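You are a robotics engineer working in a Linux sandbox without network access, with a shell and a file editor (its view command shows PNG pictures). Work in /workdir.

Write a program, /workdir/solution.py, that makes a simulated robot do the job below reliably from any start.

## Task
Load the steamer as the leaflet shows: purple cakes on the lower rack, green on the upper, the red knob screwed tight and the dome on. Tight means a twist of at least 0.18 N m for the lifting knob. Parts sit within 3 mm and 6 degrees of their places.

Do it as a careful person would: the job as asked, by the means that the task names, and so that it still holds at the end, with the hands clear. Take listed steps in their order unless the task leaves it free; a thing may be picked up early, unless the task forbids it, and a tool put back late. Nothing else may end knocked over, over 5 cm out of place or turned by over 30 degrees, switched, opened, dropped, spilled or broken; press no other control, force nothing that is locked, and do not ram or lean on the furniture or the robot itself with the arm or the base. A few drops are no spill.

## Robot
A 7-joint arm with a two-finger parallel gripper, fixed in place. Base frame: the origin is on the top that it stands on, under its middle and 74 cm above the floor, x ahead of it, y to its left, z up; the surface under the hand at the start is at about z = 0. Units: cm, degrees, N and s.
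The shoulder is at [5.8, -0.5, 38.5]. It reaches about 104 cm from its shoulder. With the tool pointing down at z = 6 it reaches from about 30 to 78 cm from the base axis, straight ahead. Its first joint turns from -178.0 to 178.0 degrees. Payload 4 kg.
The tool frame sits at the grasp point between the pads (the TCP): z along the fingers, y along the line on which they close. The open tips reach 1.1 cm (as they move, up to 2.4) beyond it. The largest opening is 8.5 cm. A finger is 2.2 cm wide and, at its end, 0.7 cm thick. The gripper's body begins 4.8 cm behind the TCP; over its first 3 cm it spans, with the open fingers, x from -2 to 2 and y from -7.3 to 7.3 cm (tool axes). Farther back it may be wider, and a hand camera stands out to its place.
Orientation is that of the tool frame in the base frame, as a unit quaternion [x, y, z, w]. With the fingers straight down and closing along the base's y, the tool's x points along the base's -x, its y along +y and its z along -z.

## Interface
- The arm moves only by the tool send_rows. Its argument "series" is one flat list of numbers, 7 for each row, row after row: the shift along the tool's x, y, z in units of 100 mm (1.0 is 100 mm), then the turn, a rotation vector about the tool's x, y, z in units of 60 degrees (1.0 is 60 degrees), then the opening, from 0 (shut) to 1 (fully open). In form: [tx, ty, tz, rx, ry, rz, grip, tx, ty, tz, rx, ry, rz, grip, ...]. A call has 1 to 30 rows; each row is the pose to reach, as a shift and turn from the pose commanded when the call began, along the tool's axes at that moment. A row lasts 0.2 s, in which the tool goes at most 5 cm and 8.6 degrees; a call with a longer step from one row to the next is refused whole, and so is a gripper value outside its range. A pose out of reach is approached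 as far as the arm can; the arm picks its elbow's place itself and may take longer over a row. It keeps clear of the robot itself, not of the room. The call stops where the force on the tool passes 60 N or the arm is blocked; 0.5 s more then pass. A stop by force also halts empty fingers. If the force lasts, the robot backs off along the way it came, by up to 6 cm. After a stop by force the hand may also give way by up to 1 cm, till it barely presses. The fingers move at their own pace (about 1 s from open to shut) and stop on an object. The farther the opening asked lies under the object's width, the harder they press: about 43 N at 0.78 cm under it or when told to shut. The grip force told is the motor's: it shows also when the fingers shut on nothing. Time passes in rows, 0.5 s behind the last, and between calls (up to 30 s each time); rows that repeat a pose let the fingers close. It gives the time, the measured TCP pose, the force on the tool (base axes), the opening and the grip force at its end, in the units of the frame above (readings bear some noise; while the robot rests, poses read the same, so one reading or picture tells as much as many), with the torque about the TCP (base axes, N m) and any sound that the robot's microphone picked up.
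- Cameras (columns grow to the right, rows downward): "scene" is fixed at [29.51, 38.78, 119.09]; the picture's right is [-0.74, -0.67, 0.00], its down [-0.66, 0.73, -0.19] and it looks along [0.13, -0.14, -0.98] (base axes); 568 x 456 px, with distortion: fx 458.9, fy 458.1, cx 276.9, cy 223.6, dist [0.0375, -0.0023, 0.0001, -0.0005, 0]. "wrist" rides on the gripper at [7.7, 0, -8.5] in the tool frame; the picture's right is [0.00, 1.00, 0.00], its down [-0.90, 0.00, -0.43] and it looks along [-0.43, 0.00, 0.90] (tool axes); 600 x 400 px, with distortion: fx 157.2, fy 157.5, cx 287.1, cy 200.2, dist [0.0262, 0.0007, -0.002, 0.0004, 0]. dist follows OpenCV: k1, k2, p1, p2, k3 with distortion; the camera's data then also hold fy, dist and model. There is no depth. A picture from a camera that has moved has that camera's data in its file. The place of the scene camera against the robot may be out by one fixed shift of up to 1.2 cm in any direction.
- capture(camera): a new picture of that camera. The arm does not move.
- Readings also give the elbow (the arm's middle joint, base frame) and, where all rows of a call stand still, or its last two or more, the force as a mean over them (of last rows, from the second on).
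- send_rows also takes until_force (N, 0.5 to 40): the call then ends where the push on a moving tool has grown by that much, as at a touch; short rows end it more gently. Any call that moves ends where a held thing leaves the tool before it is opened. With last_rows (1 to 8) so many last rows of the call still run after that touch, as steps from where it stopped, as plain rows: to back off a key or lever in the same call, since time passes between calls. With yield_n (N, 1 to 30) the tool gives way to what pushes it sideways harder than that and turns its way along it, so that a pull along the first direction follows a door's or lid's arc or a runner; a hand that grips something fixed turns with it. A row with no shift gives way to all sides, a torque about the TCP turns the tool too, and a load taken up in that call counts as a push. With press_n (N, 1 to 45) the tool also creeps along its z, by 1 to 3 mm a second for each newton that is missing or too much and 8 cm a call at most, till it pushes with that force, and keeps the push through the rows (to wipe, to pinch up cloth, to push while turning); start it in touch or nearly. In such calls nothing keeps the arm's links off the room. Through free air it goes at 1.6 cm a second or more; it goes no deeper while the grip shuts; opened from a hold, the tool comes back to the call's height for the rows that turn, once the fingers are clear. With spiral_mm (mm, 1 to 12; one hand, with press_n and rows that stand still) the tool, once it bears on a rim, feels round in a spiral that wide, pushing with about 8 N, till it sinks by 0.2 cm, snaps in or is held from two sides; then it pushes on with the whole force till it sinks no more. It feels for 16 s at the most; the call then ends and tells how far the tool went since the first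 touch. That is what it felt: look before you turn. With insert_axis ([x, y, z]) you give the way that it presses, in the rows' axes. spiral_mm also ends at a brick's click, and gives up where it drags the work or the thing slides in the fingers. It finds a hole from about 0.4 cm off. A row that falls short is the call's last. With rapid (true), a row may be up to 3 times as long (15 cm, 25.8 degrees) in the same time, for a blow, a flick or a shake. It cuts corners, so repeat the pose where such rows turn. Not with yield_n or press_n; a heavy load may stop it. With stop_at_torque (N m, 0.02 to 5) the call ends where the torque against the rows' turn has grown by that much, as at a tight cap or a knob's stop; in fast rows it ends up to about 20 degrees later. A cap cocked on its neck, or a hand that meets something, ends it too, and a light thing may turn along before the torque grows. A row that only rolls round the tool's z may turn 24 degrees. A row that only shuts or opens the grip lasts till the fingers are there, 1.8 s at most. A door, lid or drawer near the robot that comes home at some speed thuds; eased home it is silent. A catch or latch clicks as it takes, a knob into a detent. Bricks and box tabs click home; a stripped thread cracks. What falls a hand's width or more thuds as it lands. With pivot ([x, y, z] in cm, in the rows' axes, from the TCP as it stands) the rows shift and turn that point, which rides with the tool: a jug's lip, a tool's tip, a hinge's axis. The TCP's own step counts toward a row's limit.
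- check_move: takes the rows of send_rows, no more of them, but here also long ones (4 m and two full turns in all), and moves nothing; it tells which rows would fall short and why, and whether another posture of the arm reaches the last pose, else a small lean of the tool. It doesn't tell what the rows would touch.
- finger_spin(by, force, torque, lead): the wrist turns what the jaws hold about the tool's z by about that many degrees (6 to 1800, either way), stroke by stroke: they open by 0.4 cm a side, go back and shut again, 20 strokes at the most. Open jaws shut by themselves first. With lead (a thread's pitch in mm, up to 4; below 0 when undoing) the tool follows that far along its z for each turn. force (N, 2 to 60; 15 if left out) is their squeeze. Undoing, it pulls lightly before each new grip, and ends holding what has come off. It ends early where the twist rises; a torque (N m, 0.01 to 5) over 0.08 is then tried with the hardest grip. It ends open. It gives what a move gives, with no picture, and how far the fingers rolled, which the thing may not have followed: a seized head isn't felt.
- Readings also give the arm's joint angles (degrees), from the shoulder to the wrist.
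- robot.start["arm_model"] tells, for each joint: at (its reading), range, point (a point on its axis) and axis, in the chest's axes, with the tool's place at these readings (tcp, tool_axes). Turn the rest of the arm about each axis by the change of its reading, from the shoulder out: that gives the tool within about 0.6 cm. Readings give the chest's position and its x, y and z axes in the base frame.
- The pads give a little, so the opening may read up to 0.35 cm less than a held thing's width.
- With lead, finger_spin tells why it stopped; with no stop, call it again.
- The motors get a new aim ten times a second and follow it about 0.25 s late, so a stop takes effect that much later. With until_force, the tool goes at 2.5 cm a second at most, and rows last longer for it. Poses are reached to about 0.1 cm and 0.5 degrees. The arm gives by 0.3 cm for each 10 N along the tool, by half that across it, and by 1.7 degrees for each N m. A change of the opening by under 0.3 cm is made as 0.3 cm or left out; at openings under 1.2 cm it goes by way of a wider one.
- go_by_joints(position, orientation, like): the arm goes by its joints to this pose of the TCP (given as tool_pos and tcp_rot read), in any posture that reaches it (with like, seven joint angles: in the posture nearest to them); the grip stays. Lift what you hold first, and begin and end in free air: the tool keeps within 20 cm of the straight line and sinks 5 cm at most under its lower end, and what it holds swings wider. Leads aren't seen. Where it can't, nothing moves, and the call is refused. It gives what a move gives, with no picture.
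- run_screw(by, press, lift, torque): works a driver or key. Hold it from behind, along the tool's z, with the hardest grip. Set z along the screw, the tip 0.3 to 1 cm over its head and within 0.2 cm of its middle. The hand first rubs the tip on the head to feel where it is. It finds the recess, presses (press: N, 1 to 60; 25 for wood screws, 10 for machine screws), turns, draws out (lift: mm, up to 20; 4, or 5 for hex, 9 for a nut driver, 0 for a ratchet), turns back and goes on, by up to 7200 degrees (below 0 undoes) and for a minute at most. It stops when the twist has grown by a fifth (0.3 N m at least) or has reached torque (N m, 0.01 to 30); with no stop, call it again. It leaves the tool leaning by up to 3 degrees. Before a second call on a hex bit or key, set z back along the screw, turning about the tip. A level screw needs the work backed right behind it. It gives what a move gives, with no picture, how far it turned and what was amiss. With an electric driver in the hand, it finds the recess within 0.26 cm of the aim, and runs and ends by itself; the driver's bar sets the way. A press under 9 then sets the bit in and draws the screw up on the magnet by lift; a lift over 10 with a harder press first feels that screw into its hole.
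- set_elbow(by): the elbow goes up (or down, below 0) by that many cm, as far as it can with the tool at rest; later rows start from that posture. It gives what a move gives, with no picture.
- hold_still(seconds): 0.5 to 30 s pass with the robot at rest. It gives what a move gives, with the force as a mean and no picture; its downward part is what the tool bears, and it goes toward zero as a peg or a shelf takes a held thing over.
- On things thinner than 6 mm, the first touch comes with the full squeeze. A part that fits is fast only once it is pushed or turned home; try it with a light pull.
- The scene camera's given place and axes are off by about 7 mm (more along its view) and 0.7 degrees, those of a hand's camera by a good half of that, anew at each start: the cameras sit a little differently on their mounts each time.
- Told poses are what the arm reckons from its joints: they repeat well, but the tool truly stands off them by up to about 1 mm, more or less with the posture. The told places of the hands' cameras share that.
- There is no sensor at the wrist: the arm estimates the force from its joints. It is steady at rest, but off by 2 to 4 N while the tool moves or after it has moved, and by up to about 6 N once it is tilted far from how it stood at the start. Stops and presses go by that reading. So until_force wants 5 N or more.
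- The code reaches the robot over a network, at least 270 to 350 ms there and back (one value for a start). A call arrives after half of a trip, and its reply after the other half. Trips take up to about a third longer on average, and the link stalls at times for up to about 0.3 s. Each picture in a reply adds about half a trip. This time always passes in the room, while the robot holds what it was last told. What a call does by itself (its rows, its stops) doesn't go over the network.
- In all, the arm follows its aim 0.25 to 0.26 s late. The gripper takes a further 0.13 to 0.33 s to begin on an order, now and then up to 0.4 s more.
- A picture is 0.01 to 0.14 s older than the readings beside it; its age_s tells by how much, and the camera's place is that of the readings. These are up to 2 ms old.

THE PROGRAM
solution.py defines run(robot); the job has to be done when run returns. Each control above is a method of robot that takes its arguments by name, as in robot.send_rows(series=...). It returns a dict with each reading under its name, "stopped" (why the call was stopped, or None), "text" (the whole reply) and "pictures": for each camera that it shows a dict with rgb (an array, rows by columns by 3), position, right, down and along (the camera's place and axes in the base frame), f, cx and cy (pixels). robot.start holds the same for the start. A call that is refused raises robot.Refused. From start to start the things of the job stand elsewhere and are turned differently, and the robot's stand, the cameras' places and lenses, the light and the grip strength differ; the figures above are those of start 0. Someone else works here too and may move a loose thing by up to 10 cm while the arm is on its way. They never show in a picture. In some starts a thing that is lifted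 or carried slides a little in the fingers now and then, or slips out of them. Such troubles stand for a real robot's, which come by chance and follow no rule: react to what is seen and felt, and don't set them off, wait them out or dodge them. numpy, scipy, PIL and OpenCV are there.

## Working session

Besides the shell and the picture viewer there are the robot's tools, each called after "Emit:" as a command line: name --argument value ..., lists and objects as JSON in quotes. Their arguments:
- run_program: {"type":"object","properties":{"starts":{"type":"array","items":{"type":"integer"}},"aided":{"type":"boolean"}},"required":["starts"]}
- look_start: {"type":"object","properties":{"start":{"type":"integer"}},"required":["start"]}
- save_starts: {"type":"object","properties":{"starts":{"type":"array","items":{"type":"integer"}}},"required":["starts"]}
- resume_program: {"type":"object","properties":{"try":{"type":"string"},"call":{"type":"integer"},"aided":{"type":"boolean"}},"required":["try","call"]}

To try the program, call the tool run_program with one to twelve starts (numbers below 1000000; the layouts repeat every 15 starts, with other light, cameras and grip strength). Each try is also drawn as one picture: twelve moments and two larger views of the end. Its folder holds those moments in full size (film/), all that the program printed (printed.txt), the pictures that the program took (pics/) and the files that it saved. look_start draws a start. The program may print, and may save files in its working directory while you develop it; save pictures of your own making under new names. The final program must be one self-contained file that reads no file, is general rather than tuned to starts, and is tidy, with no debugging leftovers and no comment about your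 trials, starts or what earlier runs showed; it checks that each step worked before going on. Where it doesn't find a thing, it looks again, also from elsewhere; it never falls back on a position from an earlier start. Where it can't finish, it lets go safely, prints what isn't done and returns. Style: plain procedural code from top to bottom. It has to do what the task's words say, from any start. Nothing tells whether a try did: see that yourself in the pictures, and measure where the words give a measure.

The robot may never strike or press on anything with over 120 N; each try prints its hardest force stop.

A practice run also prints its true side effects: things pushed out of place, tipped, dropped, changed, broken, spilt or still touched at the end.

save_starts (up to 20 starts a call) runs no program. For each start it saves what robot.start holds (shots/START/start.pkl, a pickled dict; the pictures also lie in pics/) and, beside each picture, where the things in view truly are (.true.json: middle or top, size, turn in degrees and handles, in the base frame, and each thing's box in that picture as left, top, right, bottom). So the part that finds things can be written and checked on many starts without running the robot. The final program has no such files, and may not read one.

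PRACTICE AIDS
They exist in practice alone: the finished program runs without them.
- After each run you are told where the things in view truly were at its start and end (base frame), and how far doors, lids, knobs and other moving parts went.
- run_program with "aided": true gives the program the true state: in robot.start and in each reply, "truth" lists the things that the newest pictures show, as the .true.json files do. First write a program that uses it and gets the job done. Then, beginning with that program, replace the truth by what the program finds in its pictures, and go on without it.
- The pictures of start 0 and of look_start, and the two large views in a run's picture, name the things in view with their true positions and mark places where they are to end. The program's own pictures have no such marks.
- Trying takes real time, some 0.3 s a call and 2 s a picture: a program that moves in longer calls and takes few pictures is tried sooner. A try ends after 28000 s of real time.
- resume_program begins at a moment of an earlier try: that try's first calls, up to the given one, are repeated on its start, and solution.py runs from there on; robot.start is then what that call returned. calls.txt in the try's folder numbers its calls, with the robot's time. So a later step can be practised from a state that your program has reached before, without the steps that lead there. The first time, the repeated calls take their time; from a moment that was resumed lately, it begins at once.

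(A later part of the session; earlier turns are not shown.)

```bash
cd /workdir; cat dev/src/f_hand.py dev/src/f_loose.py
```

```text
# ---------------------------------------------------------------- picking up and setting down

FACES = np.arange(-160, 161, 10)
LEANS = (-30, 65)  # how far the hand can lean when it is down at the table


def upright_lean(axis):
    """The lean at which an axis, given in the tool frame, points up."""
    return np.degrees(np.arctan2(axis[0], -axis[2]))


def holding(place, face):
    """The stance with this face that has the held thing at a place, and as upright as the hand can make it."""
    lean = np.clip(upright_lean(W.held.grip_axes[:, 2]), *LEANS)
    return np.r_[place - attitude(face, lean) @ W.held.grip_place, face, lean]


def held_yaw():
    """The held thing's yaw against the hand's face."""
    return bearing(attitude(0, holding(UP, 0)[4]) @ W.held.grip_axes[:, 0])


def carried():
    """The held thing, with its pose brought up to date."""
    place, axes = tool_pose()
    W.held.place, W.held.axes = place + axes @ W.held.grip_place, axes @ W.held.grip_axes
    return W.held


def attach(thing, place, axes):
    """Take a thing to be in the fingers, with this pose."""
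    tool_place, tool_axes = tool_pose()
    thing.grip_place, thing.grip_axes = (place - tool_place) @ tool_axes, tool_axes.T @ axes
    radius = radius_of(thing.kind)
    disc = np.vstack([circle(r, 0, int(4 * r) + 6) for r in np.arange(radius, 0, -1.5)])
    thing.load = np.c_[thing.grip_place + disc @ thing.grip_axes.T, np.zeros(len(disc))]
    W.held = thing


def grasp_stance(thing, face, lean):
    """The stance that grips a thing, with the fingertips off what it rests on."""
    height, beyond, width = GRIPS[thing.kind][:3]
    axes, middle = attitude(face, lean), thing.place + height * thing.axes[:, 2]
    tips_below = (beyond - fingertip(width)) * axes[2, 2] + 1.1 * abs(axes[2, 0])
    middle[2] = max(middle[2], body_points(thing)[:, 2].min() + tips_below + 0.35)
    return np.r_[middle - beyond * axes[:, 2], face, lean]


def grasp_merit(thing, hand, suits):
    """How good a grasp is: roomy, easy for the arm, little leaned and fit for the placing. None if it will not do."""
    column = [raised(hand, rise) for rise in (0, 1.5, 3, 5)]
    axis, (turn, lean) = thing.axes[:, 2] @ attitude(*hand[3:]), to_polar(hand)[3:]
    if abs(axis[1]) > 0.1 or abs(turn) > 165 or not all(map(reachable, column)):
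        return None
    room = clearance(column, GRIPS[thing.kind][3], thing).min()
    if room < -0.2 or lean > 35 and tilt_of(thing) > 5 and not leans_well(hand):
        return None
    joints, _, elbow = arm_posture(hand)
    tilt_left = abs(upright_lean(axis) - np.clip(upright_lean(axis), *LEANS))
    awkward = (abs(turn) / 300 + abs(lean) / 50 + tilt_left / 10 + ramp(abs(joints[5]), 20, 0)
               + 0.3 * (not reachable(hand, 0.6)) + 0.5 * ramp(elbow_room(elbow), 10, 0))
    return 3 * min(room, 1.0) + (lean == 0 and suits(yaw_of(thing) - hand[3])) - awkward


def choose_grasp(thing, suits=lambda yaw: False):
    """The best grasp across a thing's axis that the hand can get to."""
    options = []
    for lean in (0, 10, -10, 20, -20, -30, 30, 40, 45, 50, 55, 60, 65):
        for turn in FACES if lean < 40 else np.arange(-160, 161, 2.5):
            hand = grasp_stance(thing, heading(thing.place) + turn, lean)
            merit = grasp_merit(thing, hand, suits)
            if merit is not None:
                options.append((merit, hand))
        if max([merit for merit, _ in options], default=0) > 2:
            break
    for _, hand in sorted(options, key=lambda option: -option[0])[:25]:
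        if way_to(raised(hand, 5), thing):
            return hand
    raise Trouble(f"there is no room to grip the {thing.kind}")


def fit_cake(view, cake, spread, face=0.0):
    """Fit a cake, and its strip, whatever way that points."""
    rough = fit([view], cake, np.r_[spread[:5], 0], (6, 4, 3), face)
    rough.axes = rough.axes @ turned(wrap(strip_direction(view, rough) - yaw_of(rough), 180))
    found = fit([view], copy_of(cake, axes=cake.axes @ turned(yaw_of(rough) - yaw_of(cake))), spread, (6, 4, 3, 2, 2), face)
    found.axes = found.axes @ turned(wrap(strip_direction(view, found) - yaw_of(found), 180) / 2)
    return found


def fit_standing(view, thing):
    """Fit a thing that stands on the table."""
    guesses = [copy_of(thing, place=thing.place + ahead * toward(view.hand[3])) for ahead in (0, -0.6, 0.6, -1.2, 1.2)]
    if thing.kind == "rack":
        return fit_any_yaw([view], thing, (1, 1, 0, 0, 0, 10), 72)
    if "cake" in thing.kind:
        return best_of(fit_cake(view, guess, (1, 1, 0, 0, 0, 5)) for guess in guesses[:3])
    return best_of(fit([view], guess, (1, 1, 0, 0, 0, 0), (6, 4, 3, 2, 2)) for guess in guesses)


def measure(thing, view):
    """Measure a loose thing in a close view; tells whether it, or something like it, is there."""
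    large = [body_points(other) for other in W.things if other.kind in ("pan", "dome") and other is not thing]
    places = sightings(thing, without([view], large))
    fits = [fit_standing(view, copy_of(thing, place=place)) for place in places + [thing.place]]
    found = max(fits, key=lambda found: min(found.quality, 0.7) - 0.01 * apart(found.place, thing.place))
    dbg("measure", thing.kind, thing.place, found.place, found.quality)
    thing.fitted = found.quality > 0.45
    if thing.fitted:
        thing.place, thing.axes = found.place, found.axes
    elif places:
        thing.place = places[0]
    return thing.fitted or bool(places)


def grip(thing, hand):
    """Go down on a thing from just above, and close the fingers on it."""
    opening, thing.width, thing.seat = W.opening, GRIPS[thing.kind][2], None
    shift(raised(hand, 3))
    if shift(hand, 0.5, guard=10):
        raise Trouble(f"the fingers met something beside the {thing.kind}")
    set_fingers(GRIPS[thing.kind][4])
    if abs(W.reading["finger_gap"] - thing.width) > 0.3:
        set_fingers(opening)
        raise Trouble(f"the fingers did not get hold of the {thing.kind}")
    across = tool_pose()[1][:, 1]
    attach(thing, thing.place - across * ((thing.place - tool_pose()[0]) @ across), thing.axes)


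def pick(thing, suits):
    """Look at a thing from close by, grip it and lift it."""
    set_fingers(GRIPS[thing.kind][3])
    for _ in range(5):
        hand = choose_grasp(thing, suits)
        travel(raised(hand, 5), thing)
        expected = thing.place
        if not measure(thing, look()):
            raise Trouble(f"the {thing.kind} is not where it was")
        if thing.fitted and apart(expected, thing.place) < 1.2:
            break
    else:
        W.fallen = thing
        raise Trouble(f"the {thing.kind} does not stand as it should")
    hand = choose_grasp(thing, suits) if hand[4] == 0 else grasp_stance(thing, *hand[3:])
    travel(raised(hand, 5), thing)
    grip(thing, hand)
    shift(raised(hand_now(), 5), 1.0)


def check_grip():
    """Measure how the held thing lies in the fingers now; tells whether that is clear."""
    thing, view, face = carried(), look(), hand_now()[3]
    slid = [copy_of(thing, place=thing.place - by * UP) for by in (0, 0.4, -0.4, 0.8, -0.8)]
    if "cake" in thing.kind:
        found = best_of(fit_cake(view, guess, (0.2, 0.05, 0.2, 0, 2, 5), face) for guess in slid)
    elif thing.kind == "rack":
        found = best_of(fit([view], copy_of(guess, axes=turned(turn) @ thing.axes), (0.3, 0.1, 0.3, 1, 5, 5), (6, 4, 3, 2, 2), face)
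                        for guess in slid for turn in (0, -8, 8, -16, 16))
    elif thing.kind == "dome":
        found = best_of(fit([view], copy_of(guess, place=guess.place + ahead * toward(face)), (0.3, 0.1, 0.3, 0.5, 3, 0), (6, 4, 3, 2, 2), face)
                        for guess in slid for ahead in (0, -0.4, 0.4))
    else:
        found = best_of(fit([view], guess, (0.1, 0.1, 0.2, 0, 0, 0), (4, 3, 2, 2), face) for guess in slid)
    dbg("grip", thing.kind, thing.grip_place, (found.place - thing.place) @ tool_pose()[1], tilt_of(found), wrap(yaw_of(found) - yaw_of(thing)), found.quality)
    if found.quality < 0.5:
        return False
    if radius_of(thing.kind) < 3:  # a small thing's distance shows poorly, and it is likeliest to have slid along the fingers
        sight = thing.place + 2 * UP - view.origin
        prior, noise = np.diag([0.07, 0.07, 0.3]) ** 2, 0.04 ** 2 * np.eye(3) + 0.25 ** 2 * np.outer(sight, sight) / (sight @ sight)
        found.place = thing.place + prior @ np.linalg.solve(prior + noise, found.place - thing.place)
    attach(thing, found.place, found.axes)
    return True


def trust_grip():
    if not check_grip():
        raise Trouble(f"the {W.held.kind} has slid in the fingers")


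def lower_to(z, step):
    """Lower the held thing straight down till its underside is at a height; tells whether it touched first.

    The force reading jumps as the arm starts, so a touch counts only when a second push gets no farther.
    """
    goal, stopped_at = raised(hand_now(), z - carried().place[2]), np.inf
    while shift(stance(hand_now(), *goal[2:]), step, guard=6):
        if hand_now()[2] > stopped_at - 0.15 or hand_now()[2] < goal[2] + 0.2:
            return True
        stopped_at = hand_now()[2]
    return False


def let_go(opening):
    thing, W.held = carried(), None
    set_fingers(opening)
    return thing


def droop():
    """How far the held thing reaches below the middle of its underside, when it is as upright as the hand can make it."""
    axes = attitude(*holding(UP, 0)[3:]) @ W.held.grip_axes
    return -body_points(copy_of(W.held, place=0 * UP, axes=axes))[:, 2].min()


def free_spot():
    """A spot for the held thing where the hand can later take it from straight above, and the stance over it."""
    thing, height = carried(), droop()
    righting = holding(UP, 0)[4] > max(35, hand_now()[4] + 10)
    grid = level_grid(SHOULDER + [20, 0, 0], 50, 2.0)
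    span = np.linalg.norm(grid - at(SHOULDER, 0), axis=-1)
    spots = grid[on_table(grid, radius_of(thing.kind) + 4) & (span > (46 if righting else 32)) & (span < 66)]
    room = room_around(np.c_[spots, np.full(len(spots), radius_of(thing.kind))])
    merit = 8 * np.minimum(room, 5) - np.linalg.norm(spots - thing.place, axis=1)
    for index in np.argsort(-merit)[:400 if righting else 60]:
        for turn in sorted(FACES if righting else FACES[::3], key=lambda turn: abs(turn - to_polar(hand_now())[3])):
            hand = holding(at(spots[index], height + 0.5 * righting), heading(spots[index]) + turn)
            column = [raised(hand, rise) for rise in (0, 2, 5)]
            if (room[index] > 1 and all(reachable(step, 1) and abs(arm_posture(step)[0][5]) > 15 for step in column)
                    and (not righting or all(map(leans_well, column))) and elbow_room(arm_posture(hand)[2]) > 14
                    and clearance(column, GRIPS[thing.kind][3]).min() > 0.8 and way_to(column[-1])):
                return spots[index], column[-1]
    raise Trouble(f"there is no free spot for the {thing.kind}")


def set_down():
    """Stand the held thing on a free spot."""
    thing = carried()
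    spot, above = free_spot()
    travel(above)
    check_grip()
    shift(holding(at(spot, droop() + 1.2), above[3]), 1.0, guard=10)
    lower_to(droop() - 0.1, 0.15)
    let_go(GRIPS[thing.kind][3])
    stand_on_table(thing)
    shift(raised(hand_now(), 5), 1.0)


def take(kind, suits=lambda yaw: True):
    """Get a thing of a kind into an upright grip; suits tells which yaws against the hand's face will do."""
    if not loose(kind):
        raise Trouble(f"no {kind} is to be seen")
    thing = min(loose(kind), key=lambda thing: apart(thing.place, W.stack[0].place))
    for _ in range(3):
        pick(thing, suits)
        if abs(hand_now()[4]) < 3 and suits(held_yaw()):
            return thing
        set_down()
    raise Trouble(f"no grip on the {kind} suits its place")


# ---------------------------------------------------------------- fallen things

# The kinds that, or whose shadows, can be mistaken for each kind.
MISTAKEN_FOR = {"rack": list(SOLIDS), "dome": ["spacer"], "spacer": ["spacer", "dome", "knob", "purple cake", "green cake"],
                "knob": [], "purple cake": ["purple cake", "dome"], "green cake": ["green cake", "dome"]}


def likeliest_place(views, thing, half):
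    """The place near a thing, at any height, where the views look most as if one of its kind stood; and its score."""
    found = []
    for z in np.arange(-1.5, ROD, 0.75):
        grid = level_grid(thing.place, half, 0.4) + z * UP
        score = evidence(views, thing.kind, grid)
        if "cake" in thing.kind:  # upside down it is a pale disc in a thin ring of its colour
            ring = spot_score(views, grid, thing.kind.split()[0], 2.2, 2.5, 3.2, 4.0, 1.0)
            score = np.maximum(score, np.minimum(6 * ring, spot_score(views, grid, "grey", 3.8, 1.5, 3.0, 3.8, 1.0)))
        if z > 2:  # it has to rest on something
            score *= room_around(np.dstack([grid, 0 * score]), thing) < radius_of(thing.kind)
        found += peaks(score * (1 - 0.01 * np.linalg.norm(grid - thing.place, axis=-1)), grid, 1, radius_of(thing.kind))
    return max(found, key=lambda peak: peak[1])


def fit_any_way(views, thing):
    """The best of the fits that begin with the thing tipped to all sides, as far as its kind can lie."""
    tilts = {"rack": (0, 15), "dome": (0, 15), "spacer": (0, 30, 80)}.get(thing.kind, (0, 25, 70, 105, 180))
    height, spread = SPOTS[thing.kind][0][1], (1, 1, 1, 15, 15, 15)
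    rough = []
    for yaw in yaw_of(thing) + np.arange(0, 72 if thing.kind == "rack" else 1, 18):
        for tilt in tilts:
            for side in range(0, 360, 30) if tilt % 180 else [0]:
                axes = Rotation.from_rotvec(tilt * toward(side), degrees=True).as_matrix() @ turned(yaw)
                guess = copy_of(thing, place=thing.place + height * (UP - axes[:, 2]), axes=axes)
                rough.append(fit(views, guess, spread, (8, 5, 3)))
    for found in rough:
        found.quality *= body_points(found)[:, 2].min() > -0.5
    return best_of(fit(views, guess, spread) for guess in sorted(rough, key=lambda guess: guess.quality)[-5:])


def find_fallen(thing):
    """Find where and how a thing lies, from high up and then from close by; tells whether it is near where it fell."""
    others = [body_points(other) for other in W.things if other is not thing and other.kind in MISTAKEN_FOR[thing.kind]]
    stand_on_table(thing)
    views = []
    for half, height in [(24, 22), (8, 13)] if radius_of(thing.kind) < 3 else [(12, 31)]:
        views += without(views_round(thing, [(turn, -1, max(thing.place[2], 0) + height) for turn in (-110, 0, 110)]), others)
        if not views:
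            return False
        thing.place, score = likeliest_place(views, thing, half)
        dbg("fallen", thing.kind, len(views), thing.place, score)
        if score < 0.3:
            return False
    found = fit_any_way(views, thing)
    dbg("fallen fit", len(views), found.place, tilt_of(found), bearing(found.axes[:, 2]), found.quality)
    thing.place, thing.axes = found.place, found.axes
    return found.quality > 0.5


def clear_hand():
    """Lift the hand out of the work, and put down what it holds."""
    if not W.held:
        set_fingers(min(max(W.opening, W.reading["finger_gap"] + 1), WIDEST))
    lifts = [raised(hand_now(), by) for by in np.linspace(max(2, 18 - hand_now()[2]), 0, 12)]
    shift(next((hand for hand in lifts if reachable(hand, 0.3)), lifts[-2]), 1.0, guard=12)
    if W.held:
        set_down()
    if wrist_flipped():
        unflip_wrist()


def recover(thing):
    """See that a fallen thing stands in its seat or on the table; tells whether it was found."""
    for _ in range(4):
        set_fingers(GRIPS[thing.kind][3])
        if not find_fallen(thing):
            break
        if tilt_of(thing) < 5 and thing.seat is not None and np.linalg.norm(thing.place - thing.seat) < 0.3:
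            settle(thing)
            return True
        if tilt_of(thing) < 5 and thing.place[2] < 0.35:
            stand_on_table(thing)
            return True
        hand = choose_grasp(thing)
        travel(raised(hand, 5), thing)
        grip(thing, hand)
        clear_hand()
    W.doubted.append(copy_of(thing))
    return False
```

```bash
cd /workdir; cat dev/src/g_job.py dev/src/z_run.py
```

```text
# ---------------------------------------------------------------- the steamer

def racks():
    return [thing for thing in W.stack if thing.kind == "rack"]


def settle(thing):
    """Take a thing to be in its seat."""
    thing.place, thing.axes = thing.seat, turned(yaw_of(thing))
    W.stack.append(thing)
    if "cake" in thing.kind:
        racks()[-1].cakes += 1


def unsettle():
    """Take the last thing to be out of its seat again; gives it."""
    if "cake" in W.stack[-1].kind:
        racks()[-1].cakes -= 1
    return W.stack.pop()


def astray(why):
    """The last thing is not in its seat, so it has to be looked for."""
    W.fallen = unsettle()
    raise Trouble(why)


def past_held(view):
    """A view with the held thing marked as hiding what is behind."""
    return without([view], [body_points(carried())] if W.held else [])[0]


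def handle_yaw(views, pan):
    """The yaw, within a quarter turn of the pan's present one, at which its dark handles show."""
    yaws = yaw_of(pan) + np.arange(-90, 90, 2)
    pads = np.array([(x, y, 3.6) for x in (-11.7, -11.1, 11.1, 11.7) for y in np.linspace(-2, 2, 9)])
    points = np.array([pan.place + pads @ turned(yaw).T for yaw in yaws])
    return yaws[(colour_share(views, "black", points)[0] - colour_share(views, "table", points)[0]).mean(1).argmax()]


def measure_pan():
    """Measure the pan from all round; what is in it goes with it."""
    pan = W.stack[0]
    for _ in range(3):
        before = copy_of(pan)
        high = [body_points(thing) for thing in W.stack[1:] if thing.place[2] > 8]
        views = views_round(pan, [(turn, -6 if high else 4, 19.5 if high else 18.5) for turn in (-130, -45, 45, 130)])
        rims = without(views, high)
        found = fit(rims, pan, (1, 1, 0, 0, 0, 0), (8, 6, 4))
        found = fit(rims, new_thing("pan", found.place, handle_yaw(rims, found)), (1, 1, 0, 0, 0, 3))
        dbg("pan", len(views), found.place, yaw_of(found), found.quality)
        if found.quality > 0.5:
            pan.place, pan.axes = found.place, found.axes
        elif not high:
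            relocate(pan, views[-2:])
        turn = pan.axes @ before.axes.T
        for thing in W.stack[1:]:
            thing.place, thing.axes = pan.place + turn @ (thing.place - before.place), turn @ thing.axes
        if found.quality > 0.5:
            return
    raise Trouble("the pan cannot be measured")


def inspect(face):
    """Look into the steamer, and make sure of its place and of its top rack's yaw; gives the view."""
    pan, held = W.stack[0], W.held
    top = racks()[-1] if racks() else pan
    back = max(7.5, radius_of(held.kind) + 4) if held else 7.5
    for first in (True, False):
        hand = viewpoint(pan.place, face, back, ROD + 1.8 + (held.grip_place[2] if held else 2.4), sorted(FACES, key=abs))
        if hand is None:
            raise Trouble("there is no room to look into the steamer")
        travel(hand)
        view = past_held(look())
        turns = (0, -6, 6) if first or top is pan or top.cakes else range(-36, 36, 6)
        found = best_of(fit([view], copy_of(top, axes=turned(turn) @ top.axes), (0.2, 0.2, 0, 0, 0, 3)) for turn in turns)
        top.quality = found.quality
        dbg("inspect", top.kind, found.place, found.place - top.place, tilt_of(found), wrap(yaw_of(found) - yaw_of(pan), 72) * (top is not pan), found.quality)
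        if found.quality > 0.3 and apart(found.place, pan.place) < 0.3:
            if top is not pan:
                top.axes = found.axes
            break
        if first:
            measure_pan()
    return view


def room_at_hole(index, face):
    """The room that the hand has to go down to a hole of the top rack and open there."""
    column = [stance(seat_of(index), seat_of(index)[2] + rise, face) for rise in (3.9, 6, 8, 11)]
    return clearance(column, 5.6).min() if reachable(column[0], 0.5) else -1


def over_rod(face, z):
    """Bring the held thing over the rod, where its seat is at a height."""
    inspect(face)
    W.held.seat = at(W.stack[0].place, z)
    travel(holding(at(W.stack[0].place, ROD + 1.8), face))
    trust_grip()
    shift(holding(at(W.stack[0].place, ROD + 0.7), face), 0.5)


def feel_for_hole(width):
    note(W.robot.send_rows(series=rows_for([hand_now()] * 2), press_n=6, spiral_mm=width))


def slide_on_rod(face, z):
    """Thread the held thing on the rod, feeling for the bore where it catches, and lower it toward its seat's height.

    It goes no lower than keeps the gripper's body off the rod's top.
    """
    over_rod(face, z)
    low = max(z + 0.1, ROD - 4.7 - W.held.grip_place[2])
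    for _ in range(5):
        touched = carried().place[2] > ROD - 2 and lower_to(ROD - 2.2, 0.2) or lower_to(low, 0.6)
        if not touched or carried().place[2] < low + 0.4:
            return
        feel_for_hole(4 if carried().place[2] > ROD - 0.6 else 2)
        if carried().place[2] < low + 0.4:
            return
    raise Trouble(f"the {W.held.kind} does not go on the rod")


def leave(opening):
    """Let go of the held thing, which has reached its seat, and lift the hand out of the steamer."""
    thing, W.held = carried(), None
    settle(thing)
    set_fingers(opening)
    shift(stance(hand_now(), max(ROD + 4.2, hand_now()[2] + 4), *hand_now()[3:]), 1.5)


def load_spacer(z):
    pan = W.stack[0]
    if W.stack[-1].kind != "spacer":
        take("spacer")
        slide_on_rod(heading(pan.place), z)
        leave(3.2)
    view = inspect(heading(pan.place))
    dark = colour_share([view], "black", W.stack[-1].place + circle(0.85, 3.1, 24)[None])[0].mean()
    dbg("spacer dark", dark)
    if dark < 0.28:
        astray("the spacer is not in its seat")


def turn_due(rack):
    """The turn that would bring a rack to the yaw that it is to have in the pan."""
    return wrap(yaw_of(W.stack[0]) + rack.pan_yaw - yaw_of(rack), 72)


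def turn_rack():
    """Turn the rack, held on the rod, to its yaw."""
    for _ in range(3):
        check_grip()
        off = turn_due(carried())
        if abs(off) < 0.7:
            return
        shift(hand_now() + [0, 0, 0, off, 0])


def true_rack():
    """Make sure that the top rack has its yaw; if not, turn it by its hub."""
    pan, rack = W.stack[0], racks()[-1]
    seat = at(pan.place, rack.place[2])
    for _ in range(3):
        if abs(turn_due(rack)) < 1.7:
            return
        face = heading(seat) + wrap(yaw_of(rack) - heading(seat), 45)
        hand = stance(seat, max(seat[2] + 3.4, ROD - 4.7), face)
        set_fingers(3.2)
        travel(stance(hand, ROD + 4.2, face))
        grip(rack, hand)
        try:
            turn_rack()
        finally:
            rack.place, rack.axes, W.held = seat, turned(yaw_of(carried() if W.held else rack)), None
        set_fingers(3.2)
        shift(stance(hand_now(), ROD + 4.2, *hand_now()[3:]), 1.5)
        inspect(face)
    raise Trouble("the rack does not stay as it is turned")


def load_rack(z, yaw):
    pan = W.stack[0]
    if W.stack[-1].kind != "rack":
        rack = take("rack")
        rack.pan_yaw = yaw
        trust_grip()
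        face = heading(pan.place)
        slide_on_rod(face + wrap(yaw_of(pan) + yaw - held_yaw() - face, 72), z)
        turn_rack()
        leave(3.2)
    inspect(hand_now()[3])
    if W.stack[-1].quality < 0.25:
        astray("the rack is not in its seat")
    true_rack()


def seat_of(index, turn=0.0):
    """The place of a cake in a hole of the top rack, were that turned by so much."""
    rack = racks()[-1]
    return rack.place + turned(turn) @ rack.axes @ (HOLES[index] - SUNK * UP)


def seat_cake(index, face):
    """Lower the held cake into a hole from above it, with its strip along the pan's handles.

    The rack turns freely on the rod and follows the cup, so the aim lies toward where the hole belongs.
    """
    W.held.seat = seat = seat_of(index, np.clip(turn_due(racks()[-1]), -1.3, 1.3))
    shift(holding(seat + 4.5 * UP, face))
    trust_grip()
    face += wrap(yaw_of(W.stack[0]) - yaw_of(carried()), 180)
    if room_at_hole(index, face) < 0:
        raise Trouble("the cake has turned in the fingers")
    shift(holding(seat + 2.2 * UP, face))
    if lower_to(seat[2] + 0.4, 0.3) and carried().place[2] > seat[2] + 0.8:
        raise Trouble("the cake does not go into its hole")
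    leave(5.6)


def load_cake(kind, index):
    pan, rack = W.stack[0], racks()[-1]
    faces = heading(pan.place) + np.arange(-160, 161, 2)
    faces = faces[np.convolve([room_at_hole(index, face) > 0.1 for face in faces], np.ones(5), "same") > 4.5]

    def faces_for(yaw):
        """The free faces that turn a cake, held with this yaw, along the pan's handles; the easiest first."""
        return sorted(faces[abs(wrap(yaw_of(pan) - yaw - faces, 180)) <= 1], key=lambda face: abs(face - heading(pan.place)))

    if rack.cakes == index:
        take(kind, lambda yaw: bool(faces_for(yaw)))
        face = faces_for(held_yaw())[0]
        inspect(face)
        W.held.seat = seat_of(index)
        travel(holding(at(seat_of(index), ROD + 1.8), face))
        seat_cake(index, face)
    for limit in (4, 4.5, 5):
        cake, view = W.stack[-1], inspect(hand_now()[3])
        found = fit_cake(view, copy_of(cake, place=seat_of(index)), (0.3, 0.3, 0.1, 0, 0, 5))
        off = wrap(yaw_of(found) + turn_due(rack) - yaw_of(pan), 180)
        dbg("seated", found.place - seat_of(index), off, found.quality)
        shown = colour_share([view], kind.split()[0], seat_of(index) + circle(1.5, 3.3, 24)[None])[0].mean()
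        dbg("shown", shown)
        if found.quality + 0.2 * shown < 0.4 or apart(found.place, seat_of(index)) > 0.3:
            astray("the cake does not sit in its hole")
        true_rack()
        if abs(off) < limit:
            return
        face = min(faces, key=lambda face: abs(wrap(face - hand_now()[3])))
        cake.place, cake.axes = seat_of(index), turned(yaw_of(pan) + off - turn_due(rack))
        hand = raised(grasp_stance(cake, face, 0), 0.45)
        set_fingers(5.6)
        travel(stance(hand, ROD + 4.2, face))
        grip(cake, hand)
        unsettle()
        shift(raised(hand, 2), 0.5)
        seat_cake(index, face)
    raise Trouble("the cake does not stay as it is turned")


def holds_fast():
    """Pull lightly on the held thing; tells whether it stays where it is."""
    low = hand_now()[2]
    for _ in range(6):
        note(W.robot.send_rows(series=rows_for([raised(hand_now(), 0.15)] * 2)))
        dbg("pull", hand_now()[2] - low, W.reading["contact_force"])
        if hand_now()[2] > low + 0.16 or W.reading["contact_force"][2] < -5.5:
            break
    return hand_now()[2] <= low + 0.16


def start_thread():
    """Set the held knob on the rod and give it a part of a turn, till a light pull shows that the thread has it."""
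    for width in (0, 3, 4):
        if not lower_to(ROD - 1.2, 0.1):
            break
        if width:
            feel_for_hole(width)
        start = hand_now()
        dbg("knob at", carried().place)
        note(W.robot.send_rows(series=rows_for([start - [0, 0, 0, turn, 0] for turn in range(5, 41, 5)]), press_n=5))
        if holds_fast():
            return
        shift(raised(start, 0.4))
    raise Trouble("the knob does not find the thread")


def spin_knob():
    """Turn the knob down its thread, two turns at most; tells whether the twist rose to the one asked for."""
    if W.reading["finger_gap"] > 2:
        note(W.robot.finger_spin(by=720, force=15, torque=0.33, lead=1.25))
        W.opening = W.reading["finger_gap"]
    return "twist" in (W.reading["stopped"] or "")


def measure_knob(face):
    """Measure the knob on the rod."""
    knob, view = W.stack[-1], inspect(face)
    found = best_of(fit([view], new_thing("knob", at(W.stack[0].place, z)), (0.2, 0.2, 0.4, 0, 0, 0)) for z in (NECK, ROD - 0.2))
    dbg("knob seated", found.place - at(W.stack[0].place, NECK), found.quality)
    if found.quality < 0.5:
        astray("the knob is not on the rod")
    knob.place, knob.axes = found.place, found.axes


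def screw_knob():
    face, opening = heading(W.stack[0].place) - 20, GRIPS["knob"][3]
    if W.stack[-1].kind != "knob":
        take("knob")
        over_rod(face, NECK)
        start_thread()
        W.stack.append(let_go(opening))
    else:
        set_fingers(opening)
        measure_knob(face)
        travel(raised(grasp_stance(W.stack[-1], face - 40, 0), 4))
    shift(grasp_stance(W.stack[-1], face - 40, 0), 0.5, guard=10)
    tight = any(spin_knob() for _ in range(5)) and spin_knob()
    set_fingers(opening)
    shift(raised(hand_now(), 4), 1.0)
    measure_knob(face)
    if not tight or W.stack[-1].place[2] > NECK + 0.4:
        raise Trouble("the knob is not screwed tight")


def seat_dome(face):
    """Lower the held dome, from over the pan, on to the ledge inside its rim."""
    pan = W.stack[0]
    W.held.seat = at(pan.place, 3.4)
    for _ in range(3):
        trust_grip()
        shift(holding(at(pan.place, carried().place[2] - 0.8), face))
        if carried().place[2] > 6:
            lower_to(5.5, 1.0)
        if lower_to(3.0, 0.2) and carried().place[2] > 3.9:
            feel_for_hole(5)
        dbg("dome at", carried().place)
        if carried().place[2] < 3.9:
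            return leave(GRIPS["dome"][3])
        shift(raised(hand_now(), 3), 1.0)
    raise Trouble("the dome does not go into the pan")


def put_dome():
    pan = W.stack[0]
    face = heading(pan.place)
    if W.stack[-1].kind != "dome":
        take("dome")
        travel(holding(at(pan.place, 16.8), face))
        seat_dome(face)
    dome = W.stack[-1]
    set_fingers(GRIPS["dome"][3])
    travel(raised(grasp_stance(dome, face, 0), 5))
    found = fit([look()], dome, (0.3, 0.3, 0.3, 2, 2, 0))
    dbg("dome seated", found.place - dome.place, tilt_of(found), found.quality)
    if found.quality < 0.25 or np.linalg.norm(found.place - dome.place) > 0.6 or tilt_of(found) > 2.3:
        astray("the dome does not sit in the pan")
    if reachable(raised(hand_now(), 8), 1):
        shift(raised(hand_now(), 8))


# ---------------------------------------------------------------- the job

def find_steamer():
    """Survey the table, calibrate the hand camera and measure the pan."""
    views = search_table()
    calibrate()
    if "pan" in take_stock(views):
        raise Trouble("no pan is to be seen")
    W.stack = [W.things[0]]
    measure_pan()


def persist(step, *details):
    """Do a step; after trouble, clear the hand, find out how things stand and go on with the step."""
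    for attempt in range(7):
        try:
            if attempt:
                all_known = bool(W.held)
                clear_hand()
                if W.fallen:
                    all_known, W.fallen = recover(W.fallen), None
                if not all_known:
                    set_fingers(WIDEST)
                    search_table()
            return step(*details)
        except (Trouble, W.robot.Refused) as trouble:
            print(f"Trouble: {trouble}.")
            dbg("TROUBLE", trouble)
    raise Trouble("a step failed again and again")


def give_up():
    """Leave the hand empty and clear; a thing that has no free spot is lowered till it rests, and let go there."""
    for _ in range(2):
        try:
            return clear_hand()
        except (Trouble, W.robot.Refused):
            if W.held:
                lower_to(0, 0.5)
                let_go(GRIPS[W.held.kind][3])


def run(robot):
    start = robot.start
    W.robot, W.reading, W.opening, W.held, W.fallen = robot, start, WIDEST, None, None
    W.mount, W.clutter = np.zeros(6), np.zeros((0, 4))
    W.things, W.stack, W.doubted, W.leaflets = [], [], [], []
    scene, wrist = start["pictures"]["scene"], start["pictures"]["wrist"]
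    W.tint = table_tint(wrist["rgb"][:220])
    W.views = [make_view(scene, table_tint(scene["rgb"])), hand_view(wrist)]
    find_walls(W.views)
    shift(stance(hand_now(), 31, *hand_now()[3:]))

    steps = [("finding the steamer", find_steamer)]
    for level, kind, z, yaw in (("lower", "purple cake", 1.6, 0), ("upper", "green cake", 7.0, 36)):
        steps += [(f"{level} spacer", load_spacer, z), (f"{level} rack", load_rack, z + 3.1, yaw)]
        steps += [(f"{kind} {index + 1}", load_cake, kind, index) for index in range(5)]
    steps += [("red knob", screw_knob), ("dome", put_dome)]
    try:
        while steps:
            persist(*steps[0][1:])
            steps.pop(0)
        print("The steamer is loaded.")
    except Trouble as trouble:
        print(f"Stopped: {trouble}. Not done: {', '.join(step[0] for step in steps)}.")
        give_up()
```

```bash
cd /workdir; cat dev/sum.py; grep -n "^inspect\|^pan\|^STEP\|spiral" runs/035_start138/trace.txt | cut -c1-200 | sed -E 's/([0-9]\.[0-9]{2})[0-9]+/\1/g' | tr -s ' '
```

```text
import sys,glob,re,pickle,numpy as np
def wrap(a,p): return (a+p/2)%p-p/2
for d in sorted(glob.glob(f'/workdir/runs/{sys.argv[1]}*')):
    T=open(d+'/trace.txt').read();print('==',d.split('/')[-1],re.findall(r'^cpu (\d+)',T,re.M))
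    num=lambda l:[float(x) for x in re.findall(r'-?\d+\.\d*(?:e-?\d+)?',l)]
    L=T.split('\n');g=lambda p:[num(l) for l in L if l.startswith(p)]
    print(' dark',np.round(sum(g('spacer dark'),[]),2),'knob',[np.round(x[2],2).item() for x in g('knob at')],[np.round(x,2).tolist() for x in g('knob seated')],'dome',[np.round(x[2],2).item() for x in g('dome at')],[np.round(x,2).tolist() for x in g('dome seated')])
    S=np.array(g('seated'))
    if len(S): print(' seated n',len(S),'max xy %.2f yaw %.1f minq %.2f'%(np.hypot(S[:,0],S[:,1]).max(),abs(S[:,3]).max(),S[:,4].min()),end=';')
    I=np.array(g('inspect'))
    if len(I): print(' inspect max off %.2f minq %.2f'%(np.hypot(I[:,3],I[:,4]).max(),I[:,-1].min()),'yaw %.1f'%abs(wrap(I[:,-2],36)).max(),end=';')
    M=np.array(g('measure'));print(' measure n',len(M),'minq %.2f'%M[:,-1].min() if len(M) else '',end=';')
    G=np.array(g('grip'));print(' grip max %.2f minq %.2f'%(np.linalg.norm(G[:,3:6],axis=1).max(),G[:,-1].min()) if len(G) else '','spirals',T.count('spiral_mm'),'pan',len(g('pan ')),'calib',len(g('calibrate')),'setdown',len(re.findall('set_down>let_go',T)),'true_rack',len(re.findall('true_rack>grip>set_f',T)))
    F=[(np.linalg.norm(num(m.group(1))),l) for l in L for m in [re.search(r' F \[(.*?)\]',l)] if m]
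    for f,l in sorted(F,reverse=True)[:2]:
        if f>8: print('  F %.0f'%f,l[:70])
    for l in L:
        if 'TROUBLE' in l or 'REFUSED' in l: print('  ',l[:150])
    P=pickle.load(open(d+'/log.pkl','rb'))['pics'];th=lambda t:[] if t is None else (t['things'] if isinstance(t,dict) else t)
    A=[t for p in P.values() for t in th(p['truth'])];pan=[t for t in A if 'pan' in t['name']]
    if not A: continue
    pl=g('pan ')[-1];c=np.array(pan[-1]['centre'][:2] if pan else pl[:2]);py=pan[-1]['yaw'] if pan else pl[3];last={}
    for t in A:
        x=np.array(t['centre'][:2])-c;z=t['centre'][2]
        if np.hypot(*x)<7 and z<14 and not ('purple' in t['name'] and z>8) and 'pan' not in t['name']:
            a=(np.degrees(np.arctan2(x[1],x[0]))-py-90);k=round(a/36)%10 if 'cake' in t['name'] else 0
            if 'cake' in t['name']: x=x-5.6*np.array([np.cos(np.radians(py+90+36*k)),np.sin(np.radians(py+90+36*k))])
            last[t['name'][:6],k,z>8]='%s%d z%.1f d%.1f%s%s'%(t['name'].split()[-1 if 'cake' not in t['name'] else 0][:4],k,z,np.hypot(*x),' y%.0f'%wrap(t['yaw']-py,180 if 'cake' in t['name'] else 36) if 'cake' in t['name'] or 'rack' in t['name'] else '',' t%d'%t['tilt'] if t['tilt'] else '')
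    print('  ',' | '.join(last[k] for k in sorted(last)))
2:STEP 1 find_steamer
85:pan 4 [55.87 17.65 0. ] -134.55 0.80
86:STEP 82 load_spacer 1.6
102:inspect pan [55.84 17.65 0. ] [-0.03 0. 0. ] 0.0 0.0 0.87
110:101 persist>persist>load_spacer>slide_on_rod>feel_for_hole 2 {'press_n': 6, 'spiral_mm': 2} t199 [55.68 17.61 8.61 18.64 -0.11] [ 30 53 18 90 -23 41 18] F [-1.3, -0.1, 2.0] 2.21 20.4 ['the t
115:inspect pan [55.75 17.63 0. ] [-0.12 -0.01 0. ] 1.20e-06 0.0 0.88
117:STEP 105 load_rack 4.7 0
152:inspect pan [55.73 17.62 0. ] [-0.14 -0.03 0. ] 1.47e-06 -0.0 0.97
160:138 persist>persist>load_rack>slide_on_rod>feel_for_hole 2 {'press_n': 6, 'spiral_mm': 2} t278 [55.85 17.71 8.6 34.55 0.31] [ 29 53 15 90 -18 39 29] F [-2.5, -0.6, 1.4] 2.35 23.2 ['the too
172:inspect rack [55.78 17.66 4.7 ] [-0.08 0.01 0. ] 1.20e-06 0.59 0.56
173:STEP 145 load_cake purple cake 0
187:inspect rack [55.79 17.63 4.7 ] [-0.07 -0.02 0. ] 0.0 0.52 0.56
199:inspect rack [55.8 17.6 4.7] [-0.07 -0.04 0. ] 1.20e-06 -0.40 0.62
202:STEP 165 load_cake purple cake 1
216:inspect rack [55.82 17.62 4.7 ] [-0.05 -0.03 0. ] 1.47e-06 -0.48 0.61
228:inspect rack [55.82 17.63 4.7 ] [-0.05 -0.02 0. ] 1.70e-06 -0.03 0.60
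231:STEP 185 load_cake purple cake 2
250:inspect rack [55.81 17.67 4.7 ] [-0.05 0.03 0. ] 2.09e-06 0.08 0.62
262:inspect rack [55.83 17.67 4.7 ] [-0.03 0.02 0. ] 2.25e-06 -0.01 0.59
265:STEP 209 load_cake purple cake 3
283:inspect rack [55.85 17.65 4.7 ] [-0.01 0. 0. ] 2.41e-06 -0.16 0.57
295:inspect rack [55.81 17.65 4.7 ] [-0.05 0.01 0. ] 2.56e-06 -0.08 0.55
298:STEP 233 load_cake purple cake 4
337:inspect rack [55.85 17.63 4.7 ] [-0.01 -0.02 0. ] 2.56e-06 -0.14 0.60
349:inspect rack [55.87 17.61 4.7 ] [ 0. -0.03 0. ] 2.25e-06 0.31 0.57
352:STEP 275 load_spacer 7.0
369:inspect rack [55.87 17.62 4.7 ] [-0. -0.03 0. ] 2.56e-06 0.35 0.61
377:295 persist>persist>load_spacer>slide_on_rod>feel_for_hole 2 {'press_n': 6, 'spiral_mm': 4} t551 [55.75 17.55 10.66 19.7 0.98] [18 50 -1 90 1 39 0] F [-1.1, -2.0, 1.8] 2.16 18.5 ['the tool wen
382:inspect rack [55.78 17.55 4.7 ] [-0.08 -0.1 0. ] 2.69e-06 0.54 0.59
384:STEP 299 load_rack 10.1 36
401:inspect rack [55.79 17.57 4.7 ] [-0.08 -0.08 0. ] 2.41e-06 0.62 0.74
409:317 persist>persist>load_rack>slide_on_rod>feel_for_hole 2 {'press_n': 6, 'spiral_mm': 2} t598 [55.79 17.56 13.08 0.8 1.03] [ 21 47 3 90 -3 42 -16] F [-0.6, -0.4, 1.8] 2.35 23.6 ['the too
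417:inspect rack [55.75 17.55 10.1 ] [-0.12 -0.09 0. ] 8.53e-07 -35.40 0.84
418:STEP 322 load_cake green cake 0
477:inspect rack [55.77 17.53 10.1 ] [-0.1 -0.11 0. ] 8.53e-07 -35.45 0.85
489:inspect rack [55.76 17.54 10.1 ] [-0.11 -0.11 0. ] 1.47e-06 35.57 0.78
492:STEP 384 load_cake green cake 1
506:inspect rack [55.76 17.56 10.1 ] [-0.11 -0.08 0. ] 1.70e-06 35.47 0.77
518:inspect rack [55.78 17.57 10.1 ] [-0.09 -0.07 0. ] 1.70e-06 35.50 0.75
521:STEP 404 load_cake green cake 2
556:inspect rack [55.79 17.58 10.1 ] [-0.08 -0.07 0. ] 1.70e-06 35.43 0.79
568:inspect rack [55.81 17.6 10.1 ] [-0.06 -0.05 0. ] 1.90e-06 -35.74 0.68
571:STEP 442 load_cake green cake 3
612:inspect rack [55.79 17.56 10.1 ] [-0.08 -0.08 0. ] 1.90e-06 -35.77 0.70
624:inspect rack [55.8 17.57 10.1 ] [-0.07 -0.08 0. ] 2.09e-06 35.47 0.65
627:STEP 486 load_cake green cake 4
674:inspect rack [55.78 17.61 10.1 ] [-0.09 -0.04 0. ] 2.25e-06 35.37 0.73
686:inspect rack [55.81 17.61 10.1 ] [-0.06 -0.04 0. ] 2.25e-06 -35.56 0.69
689:STEP 536 screw_knob
703:inspect rack [55.81 17.6 10.1 ] [-0.06 -0.05 0. ] 2.25e-06 -35.60 0.69
734:inspect rack [55.86 17.86 10.1 ] [-0.01 0.22 0. ] 2.25e-06 -35.54 0.69
736:STEP 569 put_dome
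```

```bash
cd /workdir; cat dev/dbg.py; ls runs/035_start138 runs/035_start138/* | head -40
```

```text
# ---- development logging
import pickle as _pk, time as _tm, traceback as _tb
np.set_printoptions(precision=2, suppress=True, linewidth=170)
_run = run
_log = open('trace.txt', 'w')
def dbg(*a): print(*a, file=_log, flush=True)
class _Spy:
    def __init__(s, r): s.r = r; s.start = r.start; s.Refused = r.Refused; s.n = 0; s.pics = {}
    def __getattr__(s, name):
        def f(**kw):
            s.n += 1
            who = '>'.join(fr.name for fr in _tb.extract_stack()[:-1] if 'solution' in fr.filename and fr.name not in ('run', '<module>'))
            try: r = getattr(s.r, name)(**kw)
            except s.r.Refused as e:
                dbg(s.n, who, name, 'REFUSED', e, kw); raise
            if name == 'capture':
                s.pics[s.n] = dict(pic={k: v for k, v in r['pictures'][kw['camera']].items() if k != 'rgb'}, reading={k: v for k, v in W.reading.items() if k not in ('pictures', 'truth')}, mount=W.mount.copy(), truth=r.get('truth'), who=who, tint=W.tint)
                dbg(s.n, who, 'capture')
                if W.held and r.get('truth'):
                    T = r['truth']['things'] if isinstance(r['truth'], dict) else r['truth']; p, R = tool_pose()
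                    t = min(T, key=lambda t: np.linalg.norm(np.array(t['centre']) - p))
                    dbg('     TRUTH held', t['name'], (np.array(t['centre']) - p) @ R, 'tilt', t['tilt'], 'yaw', round(wrap(t['yaw'] - hand_now()[3])))
            elif name == 'check_move': dbg(s.n, who, 'check', r['text'][:200].replace('\n', '|'))
            else:
                old = W.reading; W.reading = r; h = hand_now(); W.reading = old
                extra = [l[:110] for l in r['text'].split('\n') if l.split(':')[0] not in ('clock', 'tool_pos', 'tcp_rot', 'contact_force', 'torque', 'finger_gap', 'grip_force', 'joint angles', 'elbow', 'chest position', 'chest axes', "joints allow a turn about the tool's z of", 'mean force', 'truth')]
                dbg(s.n, who, name if name != 'send_rows' else len(kw['series']) // 7, {k: round(v, 2) for k, v in kw.items() if isinstance(v, (int, float))} or '', 't%.0f' % r['clock'], h, np.round(r['joint angles']).astype(int), 'F', r['contact_force'], r['finger_gap'], r['grip_force'], extra or '')
            return r
        return f
def run(robot):
    spy = _Spy(robot); t = _tm.process_time()
    try: _run(spy)
    finally:
        _pk.dump(dict(pics=spy.pics, start={k: v for k, v in robot.start.items()}), open('log.pkl', 'wb')); dbg('cpu', _tm.process_time() - t)
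_states = {}
_persist = persist
def persist(step, *details):
    _states[W.robot.n] = _pk.dumps(_plain({k: v for k, v in vars(W).items() if k not in ('robot', 'reading', 'views')}))
    dbg('STEP', W.robot.n, step.__name__, *details)
    _pk.dump(_states, open('states.pkl', 'wb'))
    return _persist(step, *details)
def _plain(d):
    ids = {}
    def go(x):
        if isinstance(x, Record):
            if id(x) not in ids: ids[id(x)] = {'__rec__': 1, **{k: go(v) for k, v in vars(x).items()}}
            return ids[id(x)]
        return [go(y) for y in x] if isinstance(x, list) else x
    return {k: go(v) for k, v in d.items()}
def _restore(blob):
    ids = {}
    def go(x):
        if isinstance(x, dict) and '__rec__' in x:
            if id(x) not in ids: ids[id(x)] = Record(**{k: go(v) for k, v in x.items() if k != '__rec__'})
            return ids[id(x)]
        return [go(y) for y in x] if isinstance(x, list) else x
    vars(W).update({k: go(v) for k, v in _pk.loads(blob).items()})
runs/035_start138/calls.txt
runs/035_start138/film.png
runs/035_start138/log.pkl
runs/035_start138/printed.txt
runs/035_start138/solution.py
runs/035_start138/states.pkl
runs/035_start138/trace.txt

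runs/035_start138:
calls.txt
film
film.png
log.pkl
pics
printed.txt
solution.py
states.pkl
trace.txt

runs/035_start138/film:
00_0s.png
01_34s.png
02_72s.png
03_127s.png
04_199s.png
05_284s.png
06_393s.png
07_551s.png
08_718s.png
09_885s.png
10_1064s.png
11_1260s.png

runs/035_start138/pics:
000_scene.json
000_scene.png
000_wrist.json
000_wrist.png
023_wrist.json
023_wrist.png
```

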